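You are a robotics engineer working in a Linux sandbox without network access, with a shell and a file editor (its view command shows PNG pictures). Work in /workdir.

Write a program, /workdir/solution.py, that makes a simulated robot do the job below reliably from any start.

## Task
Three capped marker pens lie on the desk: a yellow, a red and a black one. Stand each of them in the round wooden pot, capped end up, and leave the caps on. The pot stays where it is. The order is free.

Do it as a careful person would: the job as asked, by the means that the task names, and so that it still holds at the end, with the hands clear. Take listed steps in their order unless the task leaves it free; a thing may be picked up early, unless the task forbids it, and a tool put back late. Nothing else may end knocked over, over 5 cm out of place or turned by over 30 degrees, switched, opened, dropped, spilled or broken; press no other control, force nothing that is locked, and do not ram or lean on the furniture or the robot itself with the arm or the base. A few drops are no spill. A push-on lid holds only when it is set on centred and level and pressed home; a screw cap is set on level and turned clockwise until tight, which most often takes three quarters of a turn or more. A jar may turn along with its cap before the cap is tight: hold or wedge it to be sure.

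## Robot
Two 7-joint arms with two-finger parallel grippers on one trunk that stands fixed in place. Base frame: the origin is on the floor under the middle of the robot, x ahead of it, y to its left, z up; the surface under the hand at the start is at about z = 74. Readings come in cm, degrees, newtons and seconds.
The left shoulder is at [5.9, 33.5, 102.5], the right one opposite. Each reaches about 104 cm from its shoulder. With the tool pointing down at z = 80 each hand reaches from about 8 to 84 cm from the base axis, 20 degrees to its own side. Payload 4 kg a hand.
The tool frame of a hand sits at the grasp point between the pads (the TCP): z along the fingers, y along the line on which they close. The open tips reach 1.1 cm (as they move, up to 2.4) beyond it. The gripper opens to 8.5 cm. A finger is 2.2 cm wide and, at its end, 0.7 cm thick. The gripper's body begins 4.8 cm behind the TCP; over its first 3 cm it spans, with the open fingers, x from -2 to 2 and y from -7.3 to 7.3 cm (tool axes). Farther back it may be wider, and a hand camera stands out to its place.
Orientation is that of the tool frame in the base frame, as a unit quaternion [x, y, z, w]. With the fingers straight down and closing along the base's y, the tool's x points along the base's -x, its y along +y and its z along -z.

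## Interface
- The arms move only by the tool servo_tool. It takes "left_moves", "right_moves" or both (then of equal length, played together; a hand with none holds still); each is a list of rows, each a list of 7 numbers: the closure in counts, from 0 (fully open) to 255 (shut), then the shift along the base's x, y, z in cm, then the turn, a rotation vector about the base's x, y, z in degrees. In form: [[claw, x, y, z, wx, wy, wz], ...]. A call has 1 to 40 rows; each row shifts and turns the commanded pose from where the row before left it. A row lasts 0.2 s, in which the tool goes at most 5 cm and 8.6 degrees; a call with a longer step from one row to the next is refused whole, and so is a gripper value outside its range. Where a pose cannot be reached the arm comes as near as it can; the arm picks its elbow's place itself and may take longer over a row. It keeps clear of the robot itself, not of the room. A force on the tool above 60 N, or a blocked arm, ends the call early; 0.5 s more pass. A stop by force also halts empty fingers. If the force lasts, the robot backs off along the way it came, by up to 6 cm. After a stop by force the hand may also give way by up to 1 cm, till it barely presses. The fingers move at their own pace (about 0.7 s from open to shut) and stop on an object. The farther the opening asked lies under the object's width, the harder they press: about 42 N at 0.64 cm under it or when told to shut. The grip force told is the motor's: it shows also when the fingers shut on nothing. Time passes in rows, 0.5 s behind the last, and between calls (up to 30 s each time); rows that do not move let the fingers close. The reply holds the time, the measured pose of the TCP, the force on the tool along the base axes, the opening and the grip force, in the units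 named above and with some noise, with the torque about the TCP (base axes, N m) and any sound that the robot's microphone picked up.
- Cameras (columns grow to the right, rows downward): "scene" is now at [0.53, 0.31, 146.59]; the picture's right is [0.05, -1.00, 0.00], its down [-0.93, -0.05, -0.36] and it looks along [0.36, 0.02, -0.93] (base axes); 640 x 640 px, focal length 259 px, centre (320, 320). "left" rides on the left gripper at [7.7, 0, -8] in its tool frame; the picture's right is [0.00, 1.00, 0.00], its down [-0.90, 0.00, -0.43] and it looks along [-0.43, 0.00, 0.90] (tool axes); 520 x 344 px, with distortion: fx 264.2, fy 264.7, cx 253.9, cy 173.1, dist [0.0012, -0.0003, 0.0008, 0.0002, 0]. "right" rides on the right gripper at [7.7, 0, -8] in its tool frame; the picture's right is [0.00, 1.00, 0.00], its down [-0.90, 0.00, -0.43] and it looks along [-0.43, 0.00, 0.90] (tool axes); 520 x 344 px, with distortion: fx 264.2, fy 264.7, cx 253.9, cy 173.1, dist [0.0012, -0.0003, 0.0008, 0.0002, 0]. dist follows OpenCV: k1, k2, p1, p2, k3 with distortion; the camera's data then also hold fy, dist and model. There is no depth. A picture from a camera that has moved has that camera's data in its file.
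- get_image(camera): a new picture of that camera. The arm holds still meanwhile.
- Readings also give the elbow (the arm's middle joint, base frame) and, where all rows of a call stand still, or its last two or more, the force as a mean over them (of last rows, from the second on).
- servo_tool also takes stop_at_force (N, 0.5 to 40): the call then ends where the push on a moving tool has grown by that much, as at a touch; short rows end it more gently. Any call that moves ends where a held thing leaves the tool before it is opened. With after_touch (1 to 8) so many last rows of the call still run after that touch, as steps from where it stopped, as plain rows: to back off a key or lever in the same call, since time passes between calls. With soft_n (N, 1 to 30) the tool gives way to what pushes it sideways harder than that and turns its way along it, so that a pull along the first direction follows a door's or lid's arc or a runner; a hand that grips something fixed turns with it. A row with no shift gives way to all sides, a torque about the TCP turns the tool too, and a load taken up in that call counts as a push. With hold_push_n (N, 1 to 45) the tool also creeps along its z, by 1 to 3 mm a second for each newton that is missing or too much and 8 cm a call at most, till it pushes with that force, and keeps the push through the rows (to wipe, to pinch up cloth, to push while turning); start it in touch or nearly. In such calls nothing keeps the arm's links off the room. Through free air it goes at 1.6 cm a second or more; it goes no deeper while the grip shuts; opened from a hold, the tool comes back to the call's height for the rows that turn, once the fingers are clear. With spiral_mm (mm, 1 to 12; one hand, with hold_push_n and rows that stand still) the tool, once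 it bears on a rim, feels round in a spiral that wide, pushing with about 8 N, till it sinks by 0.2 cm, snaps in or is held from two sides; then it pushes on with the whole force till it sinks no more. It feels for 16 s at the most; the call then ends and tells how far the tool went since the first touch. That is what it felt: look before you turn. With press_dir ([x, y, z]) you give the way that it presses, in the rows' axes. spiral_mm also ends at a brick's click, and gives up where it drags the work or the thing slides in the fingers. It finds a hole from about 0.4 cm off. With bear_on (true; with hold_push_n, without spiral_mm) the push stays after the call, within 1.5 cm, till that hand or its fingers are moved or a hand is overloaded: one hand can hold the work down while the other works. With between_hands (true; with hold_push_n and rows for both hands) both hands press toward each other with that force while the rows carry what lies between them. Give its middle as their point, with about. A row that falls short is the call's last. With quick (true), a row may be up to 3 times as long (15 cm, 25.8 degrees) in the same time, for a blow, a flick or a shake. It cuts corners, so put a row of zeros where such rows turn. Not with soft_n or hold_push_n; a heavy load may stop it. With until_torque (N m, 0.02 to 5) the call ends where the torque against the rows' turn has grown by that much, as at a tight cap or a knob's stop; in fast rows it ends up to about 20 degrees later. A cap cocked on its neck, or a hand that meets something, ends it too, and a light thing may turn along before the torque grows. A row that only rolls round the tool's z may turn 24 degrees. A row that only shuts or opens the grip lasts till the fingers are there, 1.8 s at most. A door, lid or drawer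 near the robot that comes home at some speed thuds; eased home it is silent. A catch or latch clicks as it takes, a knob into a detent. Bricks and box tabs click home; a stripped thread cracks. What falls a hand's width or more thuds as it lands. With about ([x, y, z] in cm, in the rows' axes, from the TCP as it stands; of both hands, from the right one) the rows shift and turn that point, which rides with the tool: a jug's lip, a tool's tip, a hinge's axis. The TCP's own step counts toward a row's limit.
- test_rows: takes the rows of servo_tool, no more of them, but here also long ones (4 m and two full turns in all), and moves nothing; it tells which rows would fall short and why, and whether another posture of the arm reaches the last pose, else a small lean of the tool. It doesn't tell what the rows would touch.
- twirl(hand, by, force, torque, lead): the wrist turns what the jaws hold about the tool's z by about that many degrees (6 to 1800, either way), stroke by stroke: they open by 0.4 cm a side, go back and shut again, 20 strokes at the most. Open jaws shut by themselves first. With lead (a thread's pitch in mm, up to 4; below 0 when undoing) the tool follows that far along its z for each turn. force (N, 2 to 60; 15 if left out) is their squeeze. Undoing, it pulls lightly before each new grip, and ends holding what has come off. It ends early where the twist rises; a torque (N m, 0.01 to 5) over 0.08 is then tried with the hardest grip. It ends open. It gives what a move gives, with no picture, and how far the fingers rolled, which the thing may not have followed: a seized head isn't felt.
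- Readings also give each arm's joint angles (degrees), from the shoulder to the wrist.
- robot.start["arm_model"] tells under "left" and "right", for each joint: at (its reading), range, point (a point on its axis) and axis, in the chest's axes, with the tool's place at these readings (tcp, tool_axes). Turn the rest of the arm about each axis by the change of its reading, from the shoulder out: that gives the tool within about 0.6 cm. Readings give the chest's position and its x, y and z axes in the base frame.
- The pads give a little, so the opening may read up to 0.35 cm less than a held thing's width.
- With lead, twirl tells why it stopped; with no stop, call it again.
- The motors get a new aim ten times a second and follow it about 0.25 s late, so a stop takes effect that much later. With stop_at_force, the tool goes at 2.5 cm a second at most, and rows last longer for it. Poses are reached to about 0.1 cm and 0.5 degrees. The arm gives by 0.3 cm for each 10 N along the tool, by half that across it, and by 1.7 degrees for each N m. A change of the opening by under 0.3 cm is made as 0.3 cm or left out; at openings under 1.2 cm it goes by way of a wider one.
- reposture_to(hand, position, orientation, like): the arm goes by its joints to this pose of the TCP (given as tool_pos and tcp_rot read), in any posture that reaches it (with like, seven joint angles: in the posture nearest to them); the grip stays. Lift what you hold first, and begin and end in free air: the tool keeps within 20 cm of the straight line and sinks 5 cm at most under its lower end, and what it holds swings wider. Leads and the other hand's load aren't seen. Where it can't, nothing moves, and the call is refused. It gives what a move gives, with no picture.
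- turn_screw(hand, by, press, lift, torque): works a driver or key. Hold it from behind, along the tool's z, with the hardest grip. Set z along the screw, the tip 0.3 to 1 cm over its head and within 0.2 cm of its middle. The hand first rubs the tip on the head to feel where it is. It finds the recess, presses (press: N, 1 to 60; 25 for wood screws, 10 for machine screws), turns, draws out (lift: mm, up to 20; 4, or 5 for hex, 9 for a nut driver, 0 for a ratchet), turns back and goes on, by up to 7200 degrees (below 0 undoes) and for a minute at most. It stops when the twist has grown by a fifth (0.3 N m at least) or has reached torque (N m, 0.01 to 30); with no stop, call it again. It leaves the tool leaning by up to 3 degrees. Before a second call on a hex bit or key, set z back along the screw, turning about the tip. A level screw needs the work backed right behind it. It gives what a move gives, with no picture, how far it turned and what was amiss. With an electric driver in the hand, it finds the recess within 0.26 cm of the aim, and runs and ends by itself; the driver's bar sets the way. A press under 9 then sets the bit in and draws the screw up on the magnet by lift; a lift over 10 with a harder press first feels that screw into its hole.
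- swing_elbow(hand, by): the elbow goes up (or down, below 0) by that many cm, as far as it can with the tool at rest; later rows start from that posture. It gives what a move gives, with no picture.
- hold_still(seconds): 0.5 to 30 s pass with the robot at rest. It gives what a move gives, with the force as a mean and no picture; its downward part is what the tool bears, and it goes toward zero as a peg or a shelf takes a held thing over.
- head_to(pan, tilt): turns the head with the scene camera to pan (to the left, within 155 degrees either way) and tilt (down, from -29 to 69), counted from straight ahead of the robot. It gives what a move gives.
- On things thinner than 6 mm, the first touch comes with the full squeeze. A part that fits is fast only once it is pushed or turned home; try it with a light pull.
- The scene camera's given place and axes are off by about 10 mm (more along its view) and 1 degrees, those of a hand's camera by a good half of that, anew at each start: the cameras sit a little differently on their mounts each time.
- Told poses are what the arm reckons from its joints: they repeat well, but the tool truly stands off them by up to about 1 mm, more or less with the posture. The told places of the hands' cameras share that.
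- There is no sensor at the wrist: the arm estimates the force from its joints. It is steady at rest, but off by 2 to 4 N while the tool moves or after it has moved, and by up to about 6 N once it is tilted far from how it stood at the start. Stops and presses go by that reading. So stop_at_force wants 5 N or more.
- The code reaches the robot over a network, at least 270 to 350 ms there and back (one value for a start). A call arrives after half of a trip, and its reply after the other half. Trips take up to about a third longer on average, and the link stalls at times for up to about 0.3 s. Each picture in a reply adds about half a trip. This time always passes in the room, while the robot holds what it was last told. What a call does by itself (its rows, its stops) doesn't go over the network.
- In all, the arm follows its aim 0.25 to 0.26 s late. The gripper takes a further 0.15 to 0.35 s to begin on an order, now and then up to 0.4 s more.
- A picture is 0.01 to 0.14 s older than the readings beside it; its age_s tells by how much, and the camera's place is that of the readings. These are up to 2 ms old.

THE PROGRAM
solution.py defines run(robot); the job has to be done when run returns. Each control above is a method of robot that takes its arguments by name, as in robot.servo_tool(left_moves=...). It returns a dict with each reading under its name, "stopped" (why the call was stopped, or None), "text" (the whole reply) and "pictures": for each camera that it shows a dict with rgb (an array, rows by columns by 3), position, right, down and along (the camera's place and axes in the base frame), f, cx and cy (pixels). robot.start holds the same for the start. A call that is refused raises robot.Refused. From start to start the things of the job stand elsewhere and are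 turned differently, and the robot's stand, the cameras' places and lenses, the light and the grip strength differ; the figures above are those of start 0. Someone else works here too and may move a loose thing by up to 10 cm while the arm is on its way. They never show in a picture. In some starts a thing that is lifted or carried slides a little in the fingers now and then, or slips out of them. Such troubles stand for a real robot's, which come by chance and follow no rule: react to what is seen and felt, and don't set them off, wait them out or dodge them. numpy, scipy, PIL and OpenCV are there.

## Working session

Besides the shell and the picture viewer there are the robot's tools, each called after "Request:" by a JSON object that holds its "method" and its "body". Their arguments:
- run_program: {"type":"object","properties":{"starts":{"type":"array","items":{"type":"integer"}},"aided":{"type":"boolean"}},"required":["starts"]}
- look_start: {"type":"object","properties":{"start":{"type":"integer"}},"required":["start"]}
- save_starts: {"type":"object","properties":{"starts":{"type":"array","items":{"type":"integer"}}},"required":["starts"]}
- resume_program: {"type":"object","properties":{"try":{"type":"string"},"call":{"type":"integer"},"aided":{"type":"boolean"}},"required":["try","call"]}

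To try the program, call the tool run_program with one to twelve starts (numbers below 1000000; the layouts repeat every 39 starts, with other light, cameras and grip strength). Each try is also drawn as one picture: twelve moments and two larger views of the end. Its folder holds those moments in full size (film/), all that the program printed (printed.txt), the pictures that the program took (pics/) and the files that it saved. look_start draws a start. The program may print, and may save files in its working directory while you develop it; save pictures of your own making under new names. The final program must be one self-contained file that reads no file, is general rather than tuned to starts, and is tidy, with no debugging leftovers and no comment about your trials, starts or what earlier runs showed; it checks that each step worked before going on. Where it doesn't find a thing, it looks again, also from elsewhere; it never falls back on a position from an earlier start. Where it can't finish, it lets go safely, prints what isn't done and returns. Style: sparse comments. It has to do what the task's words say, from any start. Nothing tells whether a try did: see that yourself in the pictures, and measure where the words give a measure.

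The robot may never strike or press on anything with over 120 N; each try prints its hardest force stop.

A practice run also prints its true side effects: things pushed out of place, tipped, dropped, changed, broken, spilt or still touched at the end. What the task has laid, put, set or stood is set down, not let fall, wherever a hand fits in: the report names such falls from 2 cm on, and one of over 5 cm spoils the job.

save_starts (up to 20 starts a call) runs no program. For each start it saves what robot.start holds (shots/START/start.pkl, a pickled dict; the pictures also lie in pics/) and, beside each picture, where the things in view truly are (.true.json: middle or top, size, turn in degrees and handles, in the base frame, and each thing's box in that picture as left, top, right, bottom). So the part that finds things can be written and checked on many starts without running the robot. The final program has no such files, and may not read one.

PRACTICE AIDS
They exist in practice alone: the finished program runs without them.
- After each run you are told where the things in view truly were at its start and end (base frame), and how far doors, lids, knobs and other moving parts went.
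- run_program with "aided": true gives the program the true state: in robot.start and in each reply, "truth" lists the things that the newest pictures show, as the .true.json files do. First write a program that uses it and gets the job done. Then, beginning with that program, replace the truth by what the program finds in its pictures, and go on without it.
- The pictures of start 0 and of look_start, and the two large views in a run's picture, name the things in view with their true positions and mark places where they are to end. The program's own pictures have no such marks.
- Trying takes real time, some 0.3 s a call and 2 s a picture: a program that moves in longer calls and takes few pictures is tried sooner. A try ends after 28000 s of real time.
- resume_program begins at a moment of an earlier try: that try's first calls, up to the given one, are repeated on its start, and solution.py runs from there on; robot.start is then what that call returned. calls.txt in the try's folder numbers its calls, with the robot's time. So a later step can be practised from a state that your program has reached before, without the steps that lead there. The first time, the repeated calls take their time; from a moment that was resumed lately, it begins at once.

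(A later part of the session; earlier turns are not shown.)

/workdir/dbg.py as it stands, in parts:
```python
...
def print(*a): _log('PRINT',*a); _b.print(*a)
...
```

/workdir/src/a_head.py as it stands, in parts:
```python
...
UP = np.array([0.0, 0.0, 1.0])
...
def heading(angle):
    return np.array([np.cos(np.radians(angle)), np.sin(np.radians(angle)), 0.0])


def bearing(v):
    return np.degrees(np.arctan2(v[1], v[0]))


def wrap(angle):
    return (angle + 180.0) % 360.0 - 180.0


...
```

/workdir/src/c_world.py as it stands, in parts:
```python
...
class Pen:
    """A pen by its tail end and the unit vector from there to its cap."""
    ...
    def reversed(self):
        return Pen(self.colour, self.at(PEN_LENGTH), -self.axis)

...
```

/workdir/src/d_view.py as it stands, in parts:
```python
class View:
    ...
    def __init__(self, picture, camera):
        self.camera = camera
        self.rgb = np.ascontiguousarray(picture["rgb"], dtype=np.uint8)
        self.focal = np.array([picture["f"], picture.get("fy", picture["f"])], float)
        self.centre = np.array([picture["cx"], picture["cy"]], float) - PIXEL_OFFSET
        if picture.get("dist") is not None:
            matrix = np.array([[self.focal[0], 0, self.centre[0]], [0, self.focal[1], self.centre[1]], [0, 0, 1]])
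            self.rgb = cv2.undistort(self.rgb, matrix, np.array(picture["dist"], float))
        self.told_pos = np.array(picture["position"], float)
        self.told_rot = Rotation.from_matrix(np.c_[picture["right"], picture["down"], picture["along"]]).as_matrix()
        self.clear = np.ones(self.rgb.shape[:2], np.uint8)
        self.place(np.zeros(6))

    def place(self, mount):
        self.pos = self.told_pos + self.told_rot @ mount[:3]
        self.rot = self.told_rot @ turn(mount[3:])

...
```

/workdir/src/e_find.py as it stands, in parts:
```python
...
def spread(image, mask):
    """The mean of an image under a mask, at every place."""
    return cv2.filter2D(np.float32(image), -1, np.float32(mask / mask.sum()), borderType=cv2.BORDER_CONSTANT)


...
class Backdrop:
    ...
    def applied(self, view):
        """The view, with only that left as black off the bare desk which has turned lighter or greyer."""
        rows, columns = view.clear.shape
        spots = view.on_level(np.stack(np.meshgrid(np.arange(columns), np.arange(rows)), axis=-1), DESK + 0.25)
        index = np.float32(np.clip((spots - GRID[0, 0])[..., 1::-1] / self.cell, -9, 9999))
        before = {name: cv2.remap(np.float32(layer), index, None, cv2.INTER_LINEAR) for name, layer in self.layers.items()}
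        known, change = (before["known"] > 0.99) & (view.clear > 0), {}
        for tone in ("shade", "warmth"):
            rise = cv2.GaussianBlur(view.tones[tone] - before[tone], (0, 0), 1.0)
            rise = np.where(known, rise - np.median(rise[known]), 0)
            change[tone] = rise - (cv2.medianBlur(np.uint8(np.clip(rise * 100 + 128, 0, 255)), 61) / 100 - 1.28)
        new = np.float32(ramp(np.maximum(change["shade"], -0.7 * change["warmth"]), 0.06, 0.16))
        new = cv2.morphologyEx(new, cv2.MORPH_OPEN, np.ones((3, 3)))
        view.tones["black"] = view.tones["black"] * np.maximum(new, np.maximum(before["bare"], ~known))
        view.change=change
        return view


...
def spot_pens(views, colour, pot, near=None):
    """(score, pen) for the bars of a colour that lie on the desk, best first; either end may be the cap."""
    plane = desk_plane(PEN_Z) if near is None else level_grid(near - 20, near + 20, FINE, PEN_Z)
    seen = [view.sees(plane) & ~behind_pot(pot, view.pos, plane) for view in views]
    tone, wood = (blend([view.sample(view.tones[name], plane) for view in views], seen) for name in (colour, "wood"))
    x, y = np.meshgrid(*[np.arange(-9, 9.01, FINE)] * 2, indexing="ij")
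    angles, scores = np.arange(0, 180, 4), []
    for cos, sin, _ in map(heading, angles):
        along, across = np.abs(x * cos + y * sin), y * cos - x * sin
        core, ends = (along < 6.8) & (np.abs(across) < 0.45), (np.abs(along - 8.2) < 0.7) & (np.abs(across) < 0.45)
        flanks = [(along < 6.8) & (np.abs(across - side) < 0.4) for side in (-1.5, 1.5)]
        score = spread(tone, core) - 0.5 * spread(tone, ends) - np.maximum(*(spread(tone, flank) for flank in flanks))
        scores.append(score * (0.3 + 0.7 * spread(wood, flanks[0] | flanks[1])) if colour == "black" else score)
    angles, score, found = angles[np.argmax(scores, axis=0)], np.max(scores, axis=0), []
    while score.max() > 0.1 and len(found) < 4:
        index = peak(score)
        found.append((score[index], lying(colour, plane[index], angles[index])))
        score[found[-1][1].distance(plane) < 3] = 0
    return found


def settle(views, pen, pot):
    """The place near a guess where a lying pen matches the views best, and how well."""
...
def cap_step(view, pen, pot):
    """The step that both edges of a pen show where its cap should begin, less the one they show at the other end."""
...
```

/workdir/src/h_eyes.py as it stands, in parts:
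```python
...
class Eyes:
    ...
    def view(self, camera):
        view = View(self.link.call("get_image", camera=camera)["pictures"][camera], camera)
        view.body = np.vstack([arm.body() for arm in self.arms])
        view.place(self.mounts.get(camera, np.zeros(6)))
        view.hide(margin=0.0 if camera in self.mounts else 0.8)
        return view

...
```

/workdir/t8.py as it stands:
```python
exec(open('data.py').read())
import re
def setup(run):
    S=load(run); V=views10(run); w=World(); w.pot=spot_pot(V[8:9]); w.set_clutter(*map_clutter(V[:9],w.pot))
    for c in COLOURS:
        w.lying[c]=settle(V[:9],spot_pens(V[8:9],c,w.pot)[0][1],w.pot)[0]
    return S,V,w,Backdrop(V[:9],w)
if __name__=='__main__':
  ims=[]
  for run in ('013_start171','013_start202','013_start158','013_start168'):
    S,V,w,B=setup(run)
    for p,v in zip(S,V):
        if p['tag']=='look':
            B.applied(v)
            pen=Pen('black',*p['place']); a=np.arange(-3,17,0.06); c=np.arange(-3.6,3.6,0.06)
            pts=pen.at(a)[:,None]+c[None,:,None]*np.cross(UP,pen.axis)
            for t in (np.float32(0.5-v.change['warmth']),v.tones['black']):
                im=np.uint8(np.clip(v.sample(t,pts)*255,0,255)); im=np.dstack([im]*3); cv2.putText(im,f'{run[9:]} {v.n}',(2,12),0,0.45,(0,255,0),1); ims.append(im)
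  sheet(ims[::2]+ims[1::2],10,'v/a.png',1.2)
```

View /workdir/v/a.png

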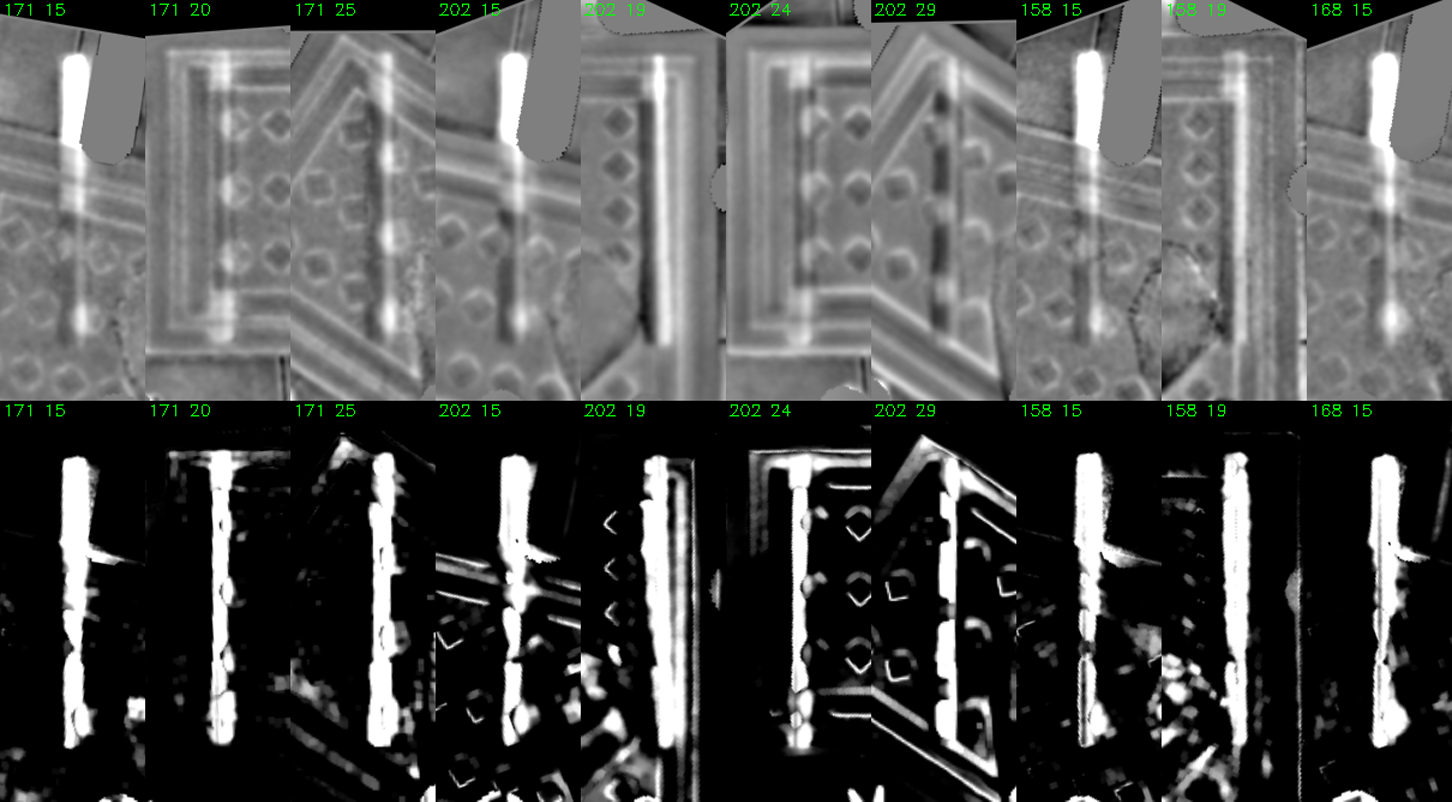

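```bash
cd /workdir && python3 - <<'E'
def sub(fn,a,b):
    s=open(fn).read(); assert s.count(a)==1,(fn,a,s.count(a)); open(fn,'w').write(s.replace(a,b))
f='src/e_find.py'
sub(f,"        view.change=change\n","        view.compared = True\n")
sub('src/d_view.py',"        self.place(np.zeros(6))\n","        self.compared = False\n        self.place(np.zeros(6))\n")
sub(f,'''        scores.append(score * (0.3 + 0.7 * spread(wood, flanks[0] | flanks[1])) if colour == "black" else score)''',
'''        if colour == "black" and not views[0].compared:
            score *= 0.3 + 0.7 * spread(wood, flanks[0] | flanks[1])
        scores.append(score)''')
E
cat > t9.py <<'E'
exec(open('t8.py').read().split("if __name__")[0])
def rep(v,w,true):
    f=spot_pens([v],'black',w.pot,near=None if v.camera=='scene' else true.middle)
    if not f: return 'none'
    p,s=settle([v],f[0][1],w.pot)
    if p.axis@true.axis<0: p=p.reversed()
    d=p.middle-true.middle
    return f"spot {f[0][0]:.2f} 2nd {f[1][0] if len(f)>1 else 0:.2f} like {s:.2f} ax {d@true.axis:5.1f} lat {d@np.cross(UP,true.axis):5.2f} ang {wrap(bearing(p.axis)-bearing(true.axis)):5.1f} step {cap_step(v,p,w.pot):5.2f}"
for run in ('013_start171','013_start202','013_start158','013_start168'):
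    S,V,w,B=setup(run)
    for p,v in zip(S,V):
        if p['tag']: print(run[9:],v.n,p['tag'][:8].ljust(8),rep(B.applied(v),w,Pen('black',*p['place'])))
S,V,w,B=setup('012_start198'); true=Pen('black',np.array([40.4,-26.1,74.75])-6*heading(-74),heading(-74))
for i in (16,17,18,15,75,78,96,116,124,147,151,155): print(i,V[i].camera,rep(B.applied(V[i]),w,true))
E
python3 t9.py
```

```text
171 13 hover    spot 0.77 2nd 0.44 like 0.68 ax   0.2 lat  0.20 ang  -0.2 step -0.41
171 14 caphover spot 0.89 2nd 0.49 like 0.76 ax   0.1 lat  0.17 ang   0.1 step  0.01
171 15 look     spot 0.88 2nd 0.50 like 0.78 ax   0.1 lat  0.21 ang   0.2 step  0.08
171 16 look2    spot 0.67 2nd 0.24 like 0.68 ax  -0.7 lat  0.08 ang  -0.5 step  0.00
171 17 scene    spot 0.50 2nd 0.45 like 0.41 ax  -0.5 lat  0.40 ang   2.3 step  0.01
171 18 hover    spot 0.73 2nd 0.50 like 0.59 ax   0.2 lat  0.28 ang   0.8 step -0.08
171 19 caphover spot 0.81 2nd 0.51 like 0.72 ax   0.0 lat  0.30 ang  -1.1 step -0.02
171 20 look     spot 0.80 2nd 0.54 like 0.72 ax  -0.1 lat  0.36 ang  -1.1 step  0.00
171 21 look2    spot 0.56 2nd 0.28 like 0.46 ax  -1.2 lat  0.02 ang   0.3 step  0.08
171 22 scene    spot 0.46 2nd 0.45 like 0.40 ax  -0.1 lat  0.61 ang  -0.9 step -0.30
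171 23 hover    spot 0.78 2nd 0.55 like 0.54 ax   0.2 lat  0.77 ang  -3.1 step  0.00
171 24 caphover spot 0.92 2nd 0.71 like 0.64 ax  -0.1 lat  1.20 ang  -2.1 step -0.02
171 25 look     spot 0.88 2nd 0.58 like 0.72 ax   0.0 lat  1.09 ang  -1.4 step  0.00
171 26 look2    spot 0.82 2nd 0.25 like 0.78 ax   0.0 lat  1.00 ang  -0.1 step  0.00
171 27 scene    spot 0.45 2nd 0.43 like 0.39 ax -93.7 lat 31.25 ang  62.9 step  0.00
202 13 hover    spot 0.76 2nd 0.30 like 0.71 ax   0.1 lat  0.39 ang   0.4 step -0.17
202 14 caphover spot 0.79 2nd 0.36 like 0.75 ax  -0.1 lat  0.45 ang   1.1 step  0.00
202 15 look     spot 0.80 2nd 0.39 like 0.70 ax   0.2 lat  0.43 ang   0.7 step  0.02
202 16 look2    spot 0.67 2nd 0.29 like 0.73 ax   0.2 lat  0.05 ang  -2.8 step -0.10
202 17 scene    spot 0.74 2nd 0.47 like 0.57 ax -51.6 lat 39.61 ang -85.1 step  0.00
202 18 hover    spot 0.41 2nd 0.38 like 0.48 ax  -0.0 lat  0.58 ang   3.4 step  0.35
202 19 look     spot 0.68 2nd 0.38 like 0.67 ax   0.0 lat  0.47 ang   4.9 step  0.07
202 20 look2    spot 0.81 2nd 0.31 like 0.76 ax  -0.0 lat  0.19 ang   2.0 step  0.34
202 21 scene    spot 0.81 2nd 0.73 like 0.63 ax   0.2 lat  0.53 ang   1.2 step  0.23
202 22 hover    spot 0.63 2nd 0.49 like 0.47 ax   0.8 lat  0.22 ang  -1.3 step  0.14
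202 23 caphover spot 0.68 2nd 0.62 like 0.74 ax  -6.5 lat -20.12 ang   2.6 step -0.12
202 24 look     spot 0.68 2nd 0.53 like 0.49 ax   0.2 lat -0.20 ang  -0.4 step  0.02
202 25 look2    spot 0.49 2nd 0.35 like 0.43 ax  -0.6 lat -0.09 ang  -0.2 step -0.06
202 26 scene    spot 0.74 2nd 0.40 like 0.57 ax -65.9 lat 29.19 ang -71.1 step  0.00
202 27 hover    spot 0.63 2nd 0.32 like 0.49 ax   1.7 lat -0.02 ang   2.3 step -0.07
202 28 caphover spot 0.53 2nd 0.44 like 0.48 ax  -0.2 lat  0.49 ang  -0.5 step  0.00
202 29 look     spot 0.54 2nd 0.48 like 0.50 ax  -0.1 lat  0.36 ang  -2.7 step  0.00
202 30 look2    spot 0.69 2nd 0.25 like 0.61 ax  -0.5 lat  0.29 ang  -1.5 step  0.05
202 31 scene    spot 0.75 2nd 0.40 like 0.58 ax -39.1 lat 57.77 ang  74.6 step  0.00
158 13 hover    spot 0.69 2nd 0.30 like 0.64 ax  -0.1 lat  0.06 ang   0.5 step -0.45
158 14 caphover spot 0.88 2nd 0.39 like 0.78 ax   0.1 lat  0.05 ang   0.5 step -0.07
158 15 look     spot 0.75 2nd 0.31 like 0.71 ax   0.1 lat  0.09 ang  -0.3 step -0.32
158 16 look2    spot 0.60 2nd 0.16 like 0.71 ax   0.0 lat -0.11 ang  -0.7 step -0.31
158 17 scene    spot 0.60 2nd 0.52 like 0.41 ax -35.0 lat 22.56 ang  -9.5 step  0.00
158 18 hover    spot 0.60 2nd 0.60 like 0.55 ax  -0.2 lat  0.43 ang   3.3 step  0.13
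158 19 look     spot 0.87 2nd 0.47 like 0.77 ax   0.0 lat  0.08 ang  -0.5 step -0.06
158 20 look2    spot 0.73 2nd 0.26 like 0.72 ax  -0.2 lat -0.07 ang  -0.7 step -0.09
158 21 scene    spot 0.61 2nd 0.48 like 0.45 ax  12.0 lat 38.95 ang -87.2 step  0.03
168 13 hover    spot 0.74 2nd 0.34 like 0.65 ax   0.1 lat  0.26 ang  -0.2 step -0.22
168 14 caphover spot 0.81 2nd 0.42 like 0.77 ax  -0.1 lat  0.27 ang  -0.3 step  0.16
168 15 look     spot 0.83 2nd 0.29 like 0.78 ax   0.2 lat  0.33 ang  -0.1 step  0.04
168 16 look2    spot 0.63 2nd 0.26 like 0.73 ax   0.1 lat  0.22 ang  -1.2 step  0.00
168 17 scene    spot 0.76 2nd 0.76 like 0.38 ax  39.8 lat  2.55 ang  19.6 step  0.00
16 right none
17 right spot 0.76 2nd 0.41 like 0.83 ax  -1.2 lat  0.82 ang -17.3 step  0.00
18 right spot 0.92 2nd 0.40 like 0.91 ax   0.2 lat  0.54 ang -15.5 step  0.00
15 scene spot 0.56 2nd 0.54 like 0.37 ax  -0.7 lat  0.92 ang -15.6 step  0.00
75 scene spot 0.67 2nd 0.52 like 0.51 ax  -1.4 lat  0.05 ang  -0.1 step  0.00
78 right spot 0.88 2nd 0.38 like 0.78 ax   0.0 lat  0.01 ang   2.4 step  0.00
96 right spot 0.91 2nd 0.64 like 0.85 ax   0.0 lat -0.03 ang   1.4 step  0.00
116 right spot 0.93 2nd 0.33 like 0.91 ax  -0.1 lat -0.19 ang  -0.1 step  0.00
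124 right spot 0.93 2nd 0.33 like 0.89 ax  -0.1 lat -0.15 ang   0.0 step  0.00
147 right spot 0.90 2nd 0.65 like 0.84 ax   0.1 lat -0.06 ang   0.5 step  0.04
151 right spot 0.84 2nd 0.32 like 0.84 ax  -0.0 lat -0.00 ang   0.1 step  0.00
155 right spot 0.91 2nd 0.66 like 0.86 ax   0.1 lat -0.02 ang   1.4 step  0.05
```

```bash
cd /workdir; ls; ls src; wc -l src/*; cat build.sh; cat src/a_head.py src/b_arm.py src/c_world.py src/d_view.py
```

```text
__pycache__
aid.py
base.py
build.sh
data.py
dbg.py
dev.py
exp1.py
exp2.py
exp3.py
kin.py
kin2.py
last.py
mont.py
pics
runs
shots
show.py
solution.py
src
src_old
start0
t1.py
t2.py
t3.py
t4.py
t5.py
t6.py
t7.py
t8.py
t9.py
tab.py
v
x_mat.py
a_head.py
b_arm.py
c_world.py
d_view.py
e_find.py
f_plan.py
g_move.py
h_eyes.py
i_job.py
   89 src/a_head.py
   74 src/b_arm.py
  101 src/c_world.py
  115 src/d_view.py
  269 src/e_find.py
  202 src/f_plan.py
  191 src/g_move.py
   68 src/h_eyes.py
  253 src/i_job.py
 1362 total
#!/bin/sh
cd /workdir
if [ "$1" = final ]; then cat src/[a-y]_*.py > solution.py; else cat src/[a-y]_*.py dbg.py $1 > solution.py; fi
python3 -m pyflakes solution.py 2>/dev/null; python3 -m py_compile solution.py
"""Stand the three capped marker pens in the wooden pot, capped end up.

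Lengths are in cm and angles in degrees, in the robot's base frame unless named otherwise.
"""
import warnings
from collections import Counter
from contextlib import suppress
from dataclasses import dataclass
from functools import cached_property
from itertools import combinations, product

import cv2
import numpy as np
from scipy import ndimage
from scipy.optimize import least_squares
from scipy.spatial.transform import Rotation

warnings.filterwarnings("ignore", message="Gimbal lock|All-NaN")

PIXEL_OFFSET = 0.5
HEAD = (0.0, 58.0)
OPEN_GAP, GAP_PER_COUNT = 8.68, 0.0344
DESK = 74.0
UP = np.array([0.0, 0.0, 1.0])

COLOURS = ("black", "red", "yellow")
PEN_LENGTH, CAP_LENGTH = 14.0, 4.0
BODY_RADIUS, CAP_RADIUS = 0.67, 0.8
PEN_Z = DESK + 0.75

POT_FLOOR, POT_TOP = DESK + 1.2, DESK + 10.3
POT_BELLY, POT_RIM = 6.7, 5.6


def unit(v):
    v = np.asarray(v, float)
    return v / np.linalg.norm(v, axis=-1, keepdims=True)


def heading(angle):
    return np.array([np.cos(np.radians(angle)), np.sin(np.radians(angle)), 0.0])


def bearing(v):
    return np.degrees(np.arctan2(v[1], v[0]))


def wrap(angle):
    return (angle + 180.0) % 360.0 - 180.0


def ramp(value, nought, one):
    return np.clip((value - nought) / (one - nought), 0, 1)


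def turn(vector):
    return Rotation.from_rotvec(vector, degrees=True).as_matrix()


def turn_between(start, end):
    return Rotation.from_matrix(end @ start.T).as_rotvec(degrees=True)


def attitude(lean, toward, roll=0.0):
    """Tool axes with the fingers leaning from straight down toward a bearing; unrolled, the camera is underneath."""
    down = np.diag([-1.0, 1.0, -1.0])
    return turn(UP * toward) @ turn([0.0, -lean, 0.0]) @ down @ turn(UP * roll)


def level_grid(low, high, cell, z=DESK):
    """Points of a level rectangle, rows along x and columns along y."""
    x, y = np.meshgrid(np.arange(low[0], high[0], cell), np.arange(low[1], high[1], cell), indexing="ij")
    return np.stack([x, y, np.full_like(x, z)], axis=-1)


CELL, TALLEST, OPEN_DEPTH = 0.5, 21.0, 39.0
GRID = level_grid((10.0, -65.0), (76.0, 65.0), CELL)


class Trouble(Exception):
    """A step did not work out; the job goes on from a fresh look at the desk."""


class NoWay(Trouble):
    """An arm cannot get to a pose."""


class Refusal(Trouble):
    """The robot has refused a call."""


class Kinematics:
    """One arm's geometry, from the model that the robot reports."""

    def __init__(self, start, side):
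        model = start["arm_model"][side]
        origin, axes = np.array(start["chest position"]), np.array(start["chest axes"])
        self.at = np.array(model["at"])
        self.low, self.high = np.array(model["range"]).T
        self.points = origin + np.array(model["point"]) @ axes
        self.axes = unit(np.array(model["axis"]) @ axes)
        self.tcp = origin + np.array(model["tcp"]) @ axes
        self.rot = Rotation.from_matrix((np.array(model["tool_axes"]) @ axes).T).as_matrix()
        self.outward = np.sign(self.points[1, 1])
        tcp, self.rot_zero, points, axes = self.forward(np.zeros(7))
        self.signs = np.sign(axes.sum(axis=1))
        self.shoulder = points[1]
        self.upper, self.fore, self.hand = np.diff([*points[1::2, 2], tcp[2]])

    def forward(self, joints):
        """TCP, tool axes, and each joint's place and axis."""
        steps = turn(self.axes * (joints - self.at)[:, None])
        rot, shift, points, axes = np.eye(3), np.zeros(3), [], []
        for step, point, axis in zip(steps, self.points, self.axes):
            points.append(rot @ point + shift)
            axes.append(rot @ axis)
            rot = rot @ step
            shift = points[-1] - rot @ point
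        return rot @ self.tcp + shift, rot @ self.rot, np.array(points), np.array(axes)

    def refine(self, joints, pos, rot):
        """The joint angles next to these that reach the pose."""
        for _ in range(40):
            tcp, axes_now, points, axes = self.forward(joints)
            error = np.r_[(pos - tcp) / 30, np.radians(turn_between(axes_now, rot))]
            if np.linalg.norm(error) < 5e-4:
                return joints
            jac = np.vstack([np.cross(axes, tcp - points).T / 30, axes.T])
            step = jac.T @ np.linalg.solve(jac @ jac.T + 1e-3 * np.eye(6), error)
            joints = joints + np.degrees(step) * min(1.0, 0.25 / np.abs(step).max())
        return None

    def room(self, joints):
        return np.minimum(joints - self.low, self.high - joints).min(axis=-1)

    def postures(self, pos, rot, near=None):
        """(cost, joints) of the elbow-up postures that reach a pose, best first."""
        wrist = pos - self.hand * rot[:, 2]
        span = np.linalg.norm(wrist - self.shoulder)
        if span > self.upper + self.fore - 1.5 or span < 15:
            return []
        line = (wrist - self.shoulder) / span
        along = (span ** 2 + self.upper ** 2 - self.fore ** 2) / (2 * span)
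        top = unit(UP - line * line[2])
        side = np.cross(top, line) * self.outward
        swivel = np.arange(-40.0, 61.0, 10.0)
        ring = np.outer(np.cos(np.radians(swivel)), top) + np.outer(np.sin(np.radians(swivel)), side)
        elbow = self.shoulder + along * line + np.sqrt(self.upper ** 2 - along ** 2) * ring
        upper, fore = unit(elbow - self.shoulder), unit(wrist - elbow)
        hinge = unit(np.cross(upper, fore))
        first = np.stack([np.cross(hinge, upper), hinge, upper], axis=2)
        rest = np.stack([np.cross(hinge, fore), hinge, fore], axis=1) @ rot @ self.rot_zero.T
        joints = self.signs * np.c_[Rotation.from_matrix(first).as_euler("ZYZ", degrees=True),
                                    np.degrees(np.arccos((upper * fore).sum(axis=1))),
                                    Rotation.from_matrix(rest).as_euler("ZYZ", degrees=True)]
        room = self.room(joints)
        cost = (((swivel - 10) / 40) ** 2 + (np.maximum(0, 20 - room) / 12) ** 2
                + (np.maximum(0, 30 - joints[:, 5]) / 12) ** 2 + (np.maximum(0, 20 - joints[:, 1]) / 10) ** 2)
        if near is not None:
            cost += ((joints - near) ** 2).sum(axis=1) / 150 ** 2
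        beside = elbow[:, 1] * self.outward
        fine = (room > 5) & (beside < 62) & (np.hypot(elbow[:, 0], elbow[:, 1]) > 22) & (elbow[:, 2] > DESK + 35)
        return [(cost[i], joints[i]) for i in np.argsort(cost) if fine[i]]


@dataclass
class Pen:
    """A pen by its tail end and the unit vector from there to its cap."""
    colour: str
    tail: np.ndarray
    axis: np.ndarray
    cap_seen: bool = True

    def at(self, distance):
        return self.tail + np.multiply.outer(distance, self.axis)

    @property
    def middle(self):
        return self.at(PEN_LENGTH / 2)

    def in_frame(self, pos, rot):
        return Pen(self.colour, (self.tail - pos) @ rot, self.axis @ rot)

    def from_frame(self, pos, rot):
        return Pen(self.colour, pos + rot @ self.tail, rot @ self.axis)

    def spheres(self):
        return np.c_[self.at(np.linspace(0.7, PEN_LENGTH - 0.7, 10)), np.full(10, CAP_RADIUS)]

    def distance(self, points):
        along = np.clip((points - self.tail) @ self.axis, 0.5, PEN_LENGTH - 0.5)
        return np.linalg.norm(points - self.at(along), axis=-1) - CAP_RADIUS

    def reversed(self):
        return Pen(self.colour, self.at(PEN_LENGTH), -self.axis)

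    def apart(self, other):
        ends = np.array([0.0, PEN_LENGTH])
        return np.linalg.norm(self.at(ends) - other.at(ends), axis=1).max()


def lying(colour, middle, angle):
    return Pen(colour, np.r_[middle[:2], PEN_Z] - heading(angle) * PEN_LENGTH / 2, heading(angle))


def hand_spheres(gap):
    """The hand and wrist as spheres (x, y, z, radius) in the tool frame; the first four are the fingertips."""
    half = gap / 2
    sided = [(-0.55, half + 0.5, 1.8, 0.6), (0.55, half + 0.5, 1.8, 0.6), (-0.45, half + 0.6, 0.6, 0.8),
             (0.45, half + 0.6, 0.6, 0.8), (0, half + 1.3, -1.0, 1.4), (0, half + 2.3, -2.6, 1.3),
             (0, half / 2 + 4.2, -4.5, 1.2), (0, 6.0, -6.4, 1.1), (-0.8, half + 0.8, -4.0, 1.4),
             (0.8, half + 0.8, -4.0, 1.4), (0, 2.4, -7.5, 2.4), (5.7, 3.0, -14.5, 2.2)]
    middle = [(0, 0, -11.8, 4.3), (0, 0, -15.5, 4.2), (0, 0, -20, 4.3), (0, 0, -25, 4.8), (0, 0, -31, 5.8),
              (-4.3, 0, -9.7, 2.3), (8.2, 0, -9.1, 2.1), (5.5, 0, -10.5, 1.5), (5.7, 0, -14.5, 2.2)]
    return np.array([(x, side * y, z, r) for x, y, z, r in sided for side in (-1, 1)] + middle, float)


def carried(spheres, pos, rot):
    return np.c_[pos + spheres[:, :3] @ rot.T, spheres[:, 3]]


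def from_cylinder(points, centre, radius, top):
    out = np.linalg.norm(points[..., :2] - centre[:2], axis=-1) - radius
    over = points[..., 2] - top
    return np.minimum(np.maximum(out, over), 0) + np.hypot(np.maximum(out, 0), np.maximum(over, 0))


class World:
    """What is known of the desk: the pot, the pens and a bound on the height of everything else."""

    def __init__(self):
        self.pot = None
        self.lying = {}
        self.potted = {}
        self.failures = Counter()
        self.set_clutter(np.full(GRID.shape[:2], TALLEST), GRID[..., 0] > 22)

    def set_clutter(self, height, bare):
        self.front = GRID[np.argmax(bare.mean(axis=1) > 0.3), 0, 0]
        solid = height[..., None] > np.arange(CELL, TALLEST + 10, CELL)
        solid[GRID[..., 0] > self.front + OPEN_DEPTH] = True
        self.field = (ndimage.distance_transform_edt(~solid) - ndimage.distance_transform_edt(solid)) * CELL
        self.inside = ndimage.distance_transform_edt(bare) * CELL

    def lookup(self, table, points):
        index = (points - GRID[0, 0] - UP * CELL)[..., :table.ndim] / CELL
        return ndimage.map_coordinates(table, np.moveaxis(index, -1, 0), order=1, mode="nearest")

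    def from_pot(self, points):
        if self.pot is None:
            return np.full(points.shape[:-1], 99.0)
        return np.minimum(from_cylinder(points, self.pot, POT_BELLY, DESK + 6.5),
                          from_cylinder(points, self.pot, POT_RIM, POT_TOP))

    def clearance(self, spheres, skip=None, pot=True):
        """The least gap between spheres (last two axes) and all things but the desk and the pen `skip`."""
        points = spheres[..., :3]
        gap = self.lookup(self.field, points)
        if pot:
            gap = np.minimum(gap, self.from_pot(points))
        for pen in (*self.lying.values(), *self.potted.values()):
            if pen.colour != skip:
                gap = np.minimum(gap, pen.distance(points))
        return (gap - spheres[..., 3]).min(axis=-1)


class View:
    """A picture with its camera; `mount` is the camera's shift and turn from where it is said to be."""

    def __init__(self, picture, camera):
        self.camera = camera
        self.rgb = np.ascontiguousarray(picture["rgb"], dtype=np.uint8)
        self.focal = np.array([picture["f"], picture.get("fy", picture["f"])], float)
        self.centre = np.array([picture["cx"], picture["cy"]], float) - PIXEL_OFFSET
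        if picture.get("dist") is not None:
            matrix = np.array([[self.focal[0], 0, self.centre[0]], [0, self.focal[1], self.centre[1]], [0, 0, 1]])
            self.rgb = cv2.undistort(self.rgb, matrix, np.array(picture["dist"], float))
        self.told_pos = np.array(picture["position"], float)
        self.told_rot = Rotation.from_matrix(np.c_[picture["right"], picture["down"], picture["along"]]).as_matrix()
        self.clear = np.ones(self.rgb.shape[:2], np.uint8)
        self.compared = False
        self.place(np.zeros(6))

    def place(self, mount):
        self.pos = self.told_pos + self.told_rot @ mount[:3]
        self.rot = self.told_rot @ turn(mount[3:])

    def project(self, points):
        local = (points - self.pos) @ self.rot
        return self.centre + self.focal * local[..., :2] / np.maximum(local[..., 2:], 1e-3)

    def rays(self, pixels):
        flat = (np.asarray(pixels, float) - self.centre) / self.focal
        return unit(np.concatenate([flat, np.ones_like(flat[..., :1])], axis=-1) @ self.rot.T)

    def on_level(self, pixels, z):
        rays = self.rays(pixels)
        return self.pos + rays * ((z - self.pos[2]) / rays[..., 2:])

    def sample(self, image, points, interpolation=cv2.INTER_LINEAR):
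        """An image of this view, read at a 2-D array of points in space."""
        pixels = np.clip(self.project(points), -9, 9999).astype(np.float32)
        return cv2.remap(image, pixels, None, interpolation)

    def sees(self, points):
        return self.sample(self.clear, points, cv2.INTER_NEAREST) > 0

    def hide(self, margin):
        """Mark the parts of the picture that the robot itself covers."""
        self.clear = np.zeros(self.rgb.shape[:2], np.uint8)
        self.clear[2:-2, 2:-2] = 1
        ring = np.linspace(0, 2 * np.pi, 12, endpoint=False)
        for *centre, radius in self.body + [0, 0, 0, margin]:
            line = centre - self.pos
            if line @ self.rot[:, 2] > radius + 1.0:
                across = unit(np.cross(line, self.rot[:, 0]))
                rim = np.outer(np.cos(ring), across) + np.outer(np.sin(ring), np.cross(unit(line), across))
                cv2.fillConvexPoly(self.clear, self.project(centre + rim * radius * 1.15).astype(np.int32), 0)

    @cached_property
    def features(self):
        grey = cv2.cvtColor(self.rgb, cv2.COLOR_RGB2GRAY)
        points, looks = cv2.SIFT_create(contrastThreshold=0.015).detectAndCompute(grey, self.clear)
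        return np.array([point.pt for point in points]) - 0.25, np.sqrt(looks / looks.sum(axis=1, keepdims=True))

    @cached_property
    def tones(self):
        """For each pixel, from 0 to 1, how much it looks like each pen and like wood; and its brightness next to wood."""
        red, green, blue = np.moveaxis(cv2.GaussianBlur(self.rgb.astype(np.float32), (0, 0), 0.5), 2, 0)
        hue = (green - blue) / np.maximum(red - blue, 8)
        vivid = (red - np.minimum(green, blue)) / (red + 8)
        typical = (hue > 0.25) & (hue < 0.62) & (vivid > 0.45) & (red > 90)
        wood_hue, wood_light = (np.median(hue[typical]), np.median(red[typical])) if typical.any() else (0.4, 190.0)
        hue, light = hue - float(wood_hue), red / float(wood_light)
        return {"yellow": ramp(hue, 0.14, 0.26) * ramp(vivid, 0.42, 0.56) * ramp(light, 0.3, 0.45),
                "red": ramp(hue + float(wood_hue), 0.22, 0.1) * ramp(vivid, 0.42, 0.56) * ramp(light, 0.25, 0.4),
                "black": ramp(light, 0.62, 0.42) * ramp(vivid, 0.72, 0.55),
                "wood": ramp(np.abs(hue), 0.26, 0.18) * ramp(vivid + 0.2 * np.minimum(light, 1), 0.62, 0.72),
                "light": light, "shade": np.log(green + 12), "warmth": np.log((red + 4) / (blue + 4))}


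def meet(pos_a, rays_a, pos_b, rays_b):
    """Where two bundles of rays come closest, and the angle in radians by which they miss."""
    cos = (rays_a * rays_b).sum(axis=-1)
    base = pos_b - pos_a
    on_a, on_b = (rays_a * base).sum(axis=-1), (rays_b * base).sum(axis=-1)
    spread = np.maximum(1 - cos ** 2, 1e-6)
    far_a, far_b = (on_a - cos * on_b) / spread, (cos * on_a - on_b) / spread
    miss = (np.cross(rays_a, rays_b) * base).sum(axis=-1) / np.sqrt(spread)
    middle = (pos_a + far_a[..., None] * rays_a + pos_b + far_b[..., None] * rays_b) / 2
    return middle, miss / np.maximum(np.hypot(far_a, far_b), 1.0)


def matches(one, other):
    """Pixels of two views that seem to show the same spots on or over the desk."""
    pairs = cv2.BFMatcher().knnMatch(one.features[1], other.features[1], k=2)
    index = np.array([(a.queryIdx, a.trainIdx) for a, b in pairs if a.distance < 0.8 * b.distance], int).reshape(-1, 2)
    here, there = one.features[0][index[:, 0]], other.features[0][index[:, 1]]
    spots, miss = meet(one.pos, one.rays(here), other.pos, other.rays(there))
    fair = (np.abs(miss) < 0.05) & (spots[:, 2] > DESK - 6) & (spots[:, 2] < DESK + 24)
    return one, here[fair], other, there[fair]


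def calibrate(views, known, slack):
    """The mount of one camera at which its views agree with each other and with views that are placed already."""
    pairs = [matches(view, other) for i, view in enumerate(views) for other in views[:i] + known]

    def misses(mount):
        for view in views:
            view.place(mount)
        angles = [meet(a.pos, a.rays(here), b.pos, b.rays(there))[1] for a, here, b, there in pairs]
        return np.r_[np.concatenate(angles) * 260, mount / slack * 0.3]

    mount = np.zeros(6)
    for scale in (3.0, 1.0, 0.5):
        mount = least_squares(misses, mount, loss="cauchy", f_scale=scale).x
    if (np.abs(misses(mount)) < 1).sum() < 40:
        raise Trouble(f"the {views[0].camera} camera sees too little to be calibrated")
    return mount
```

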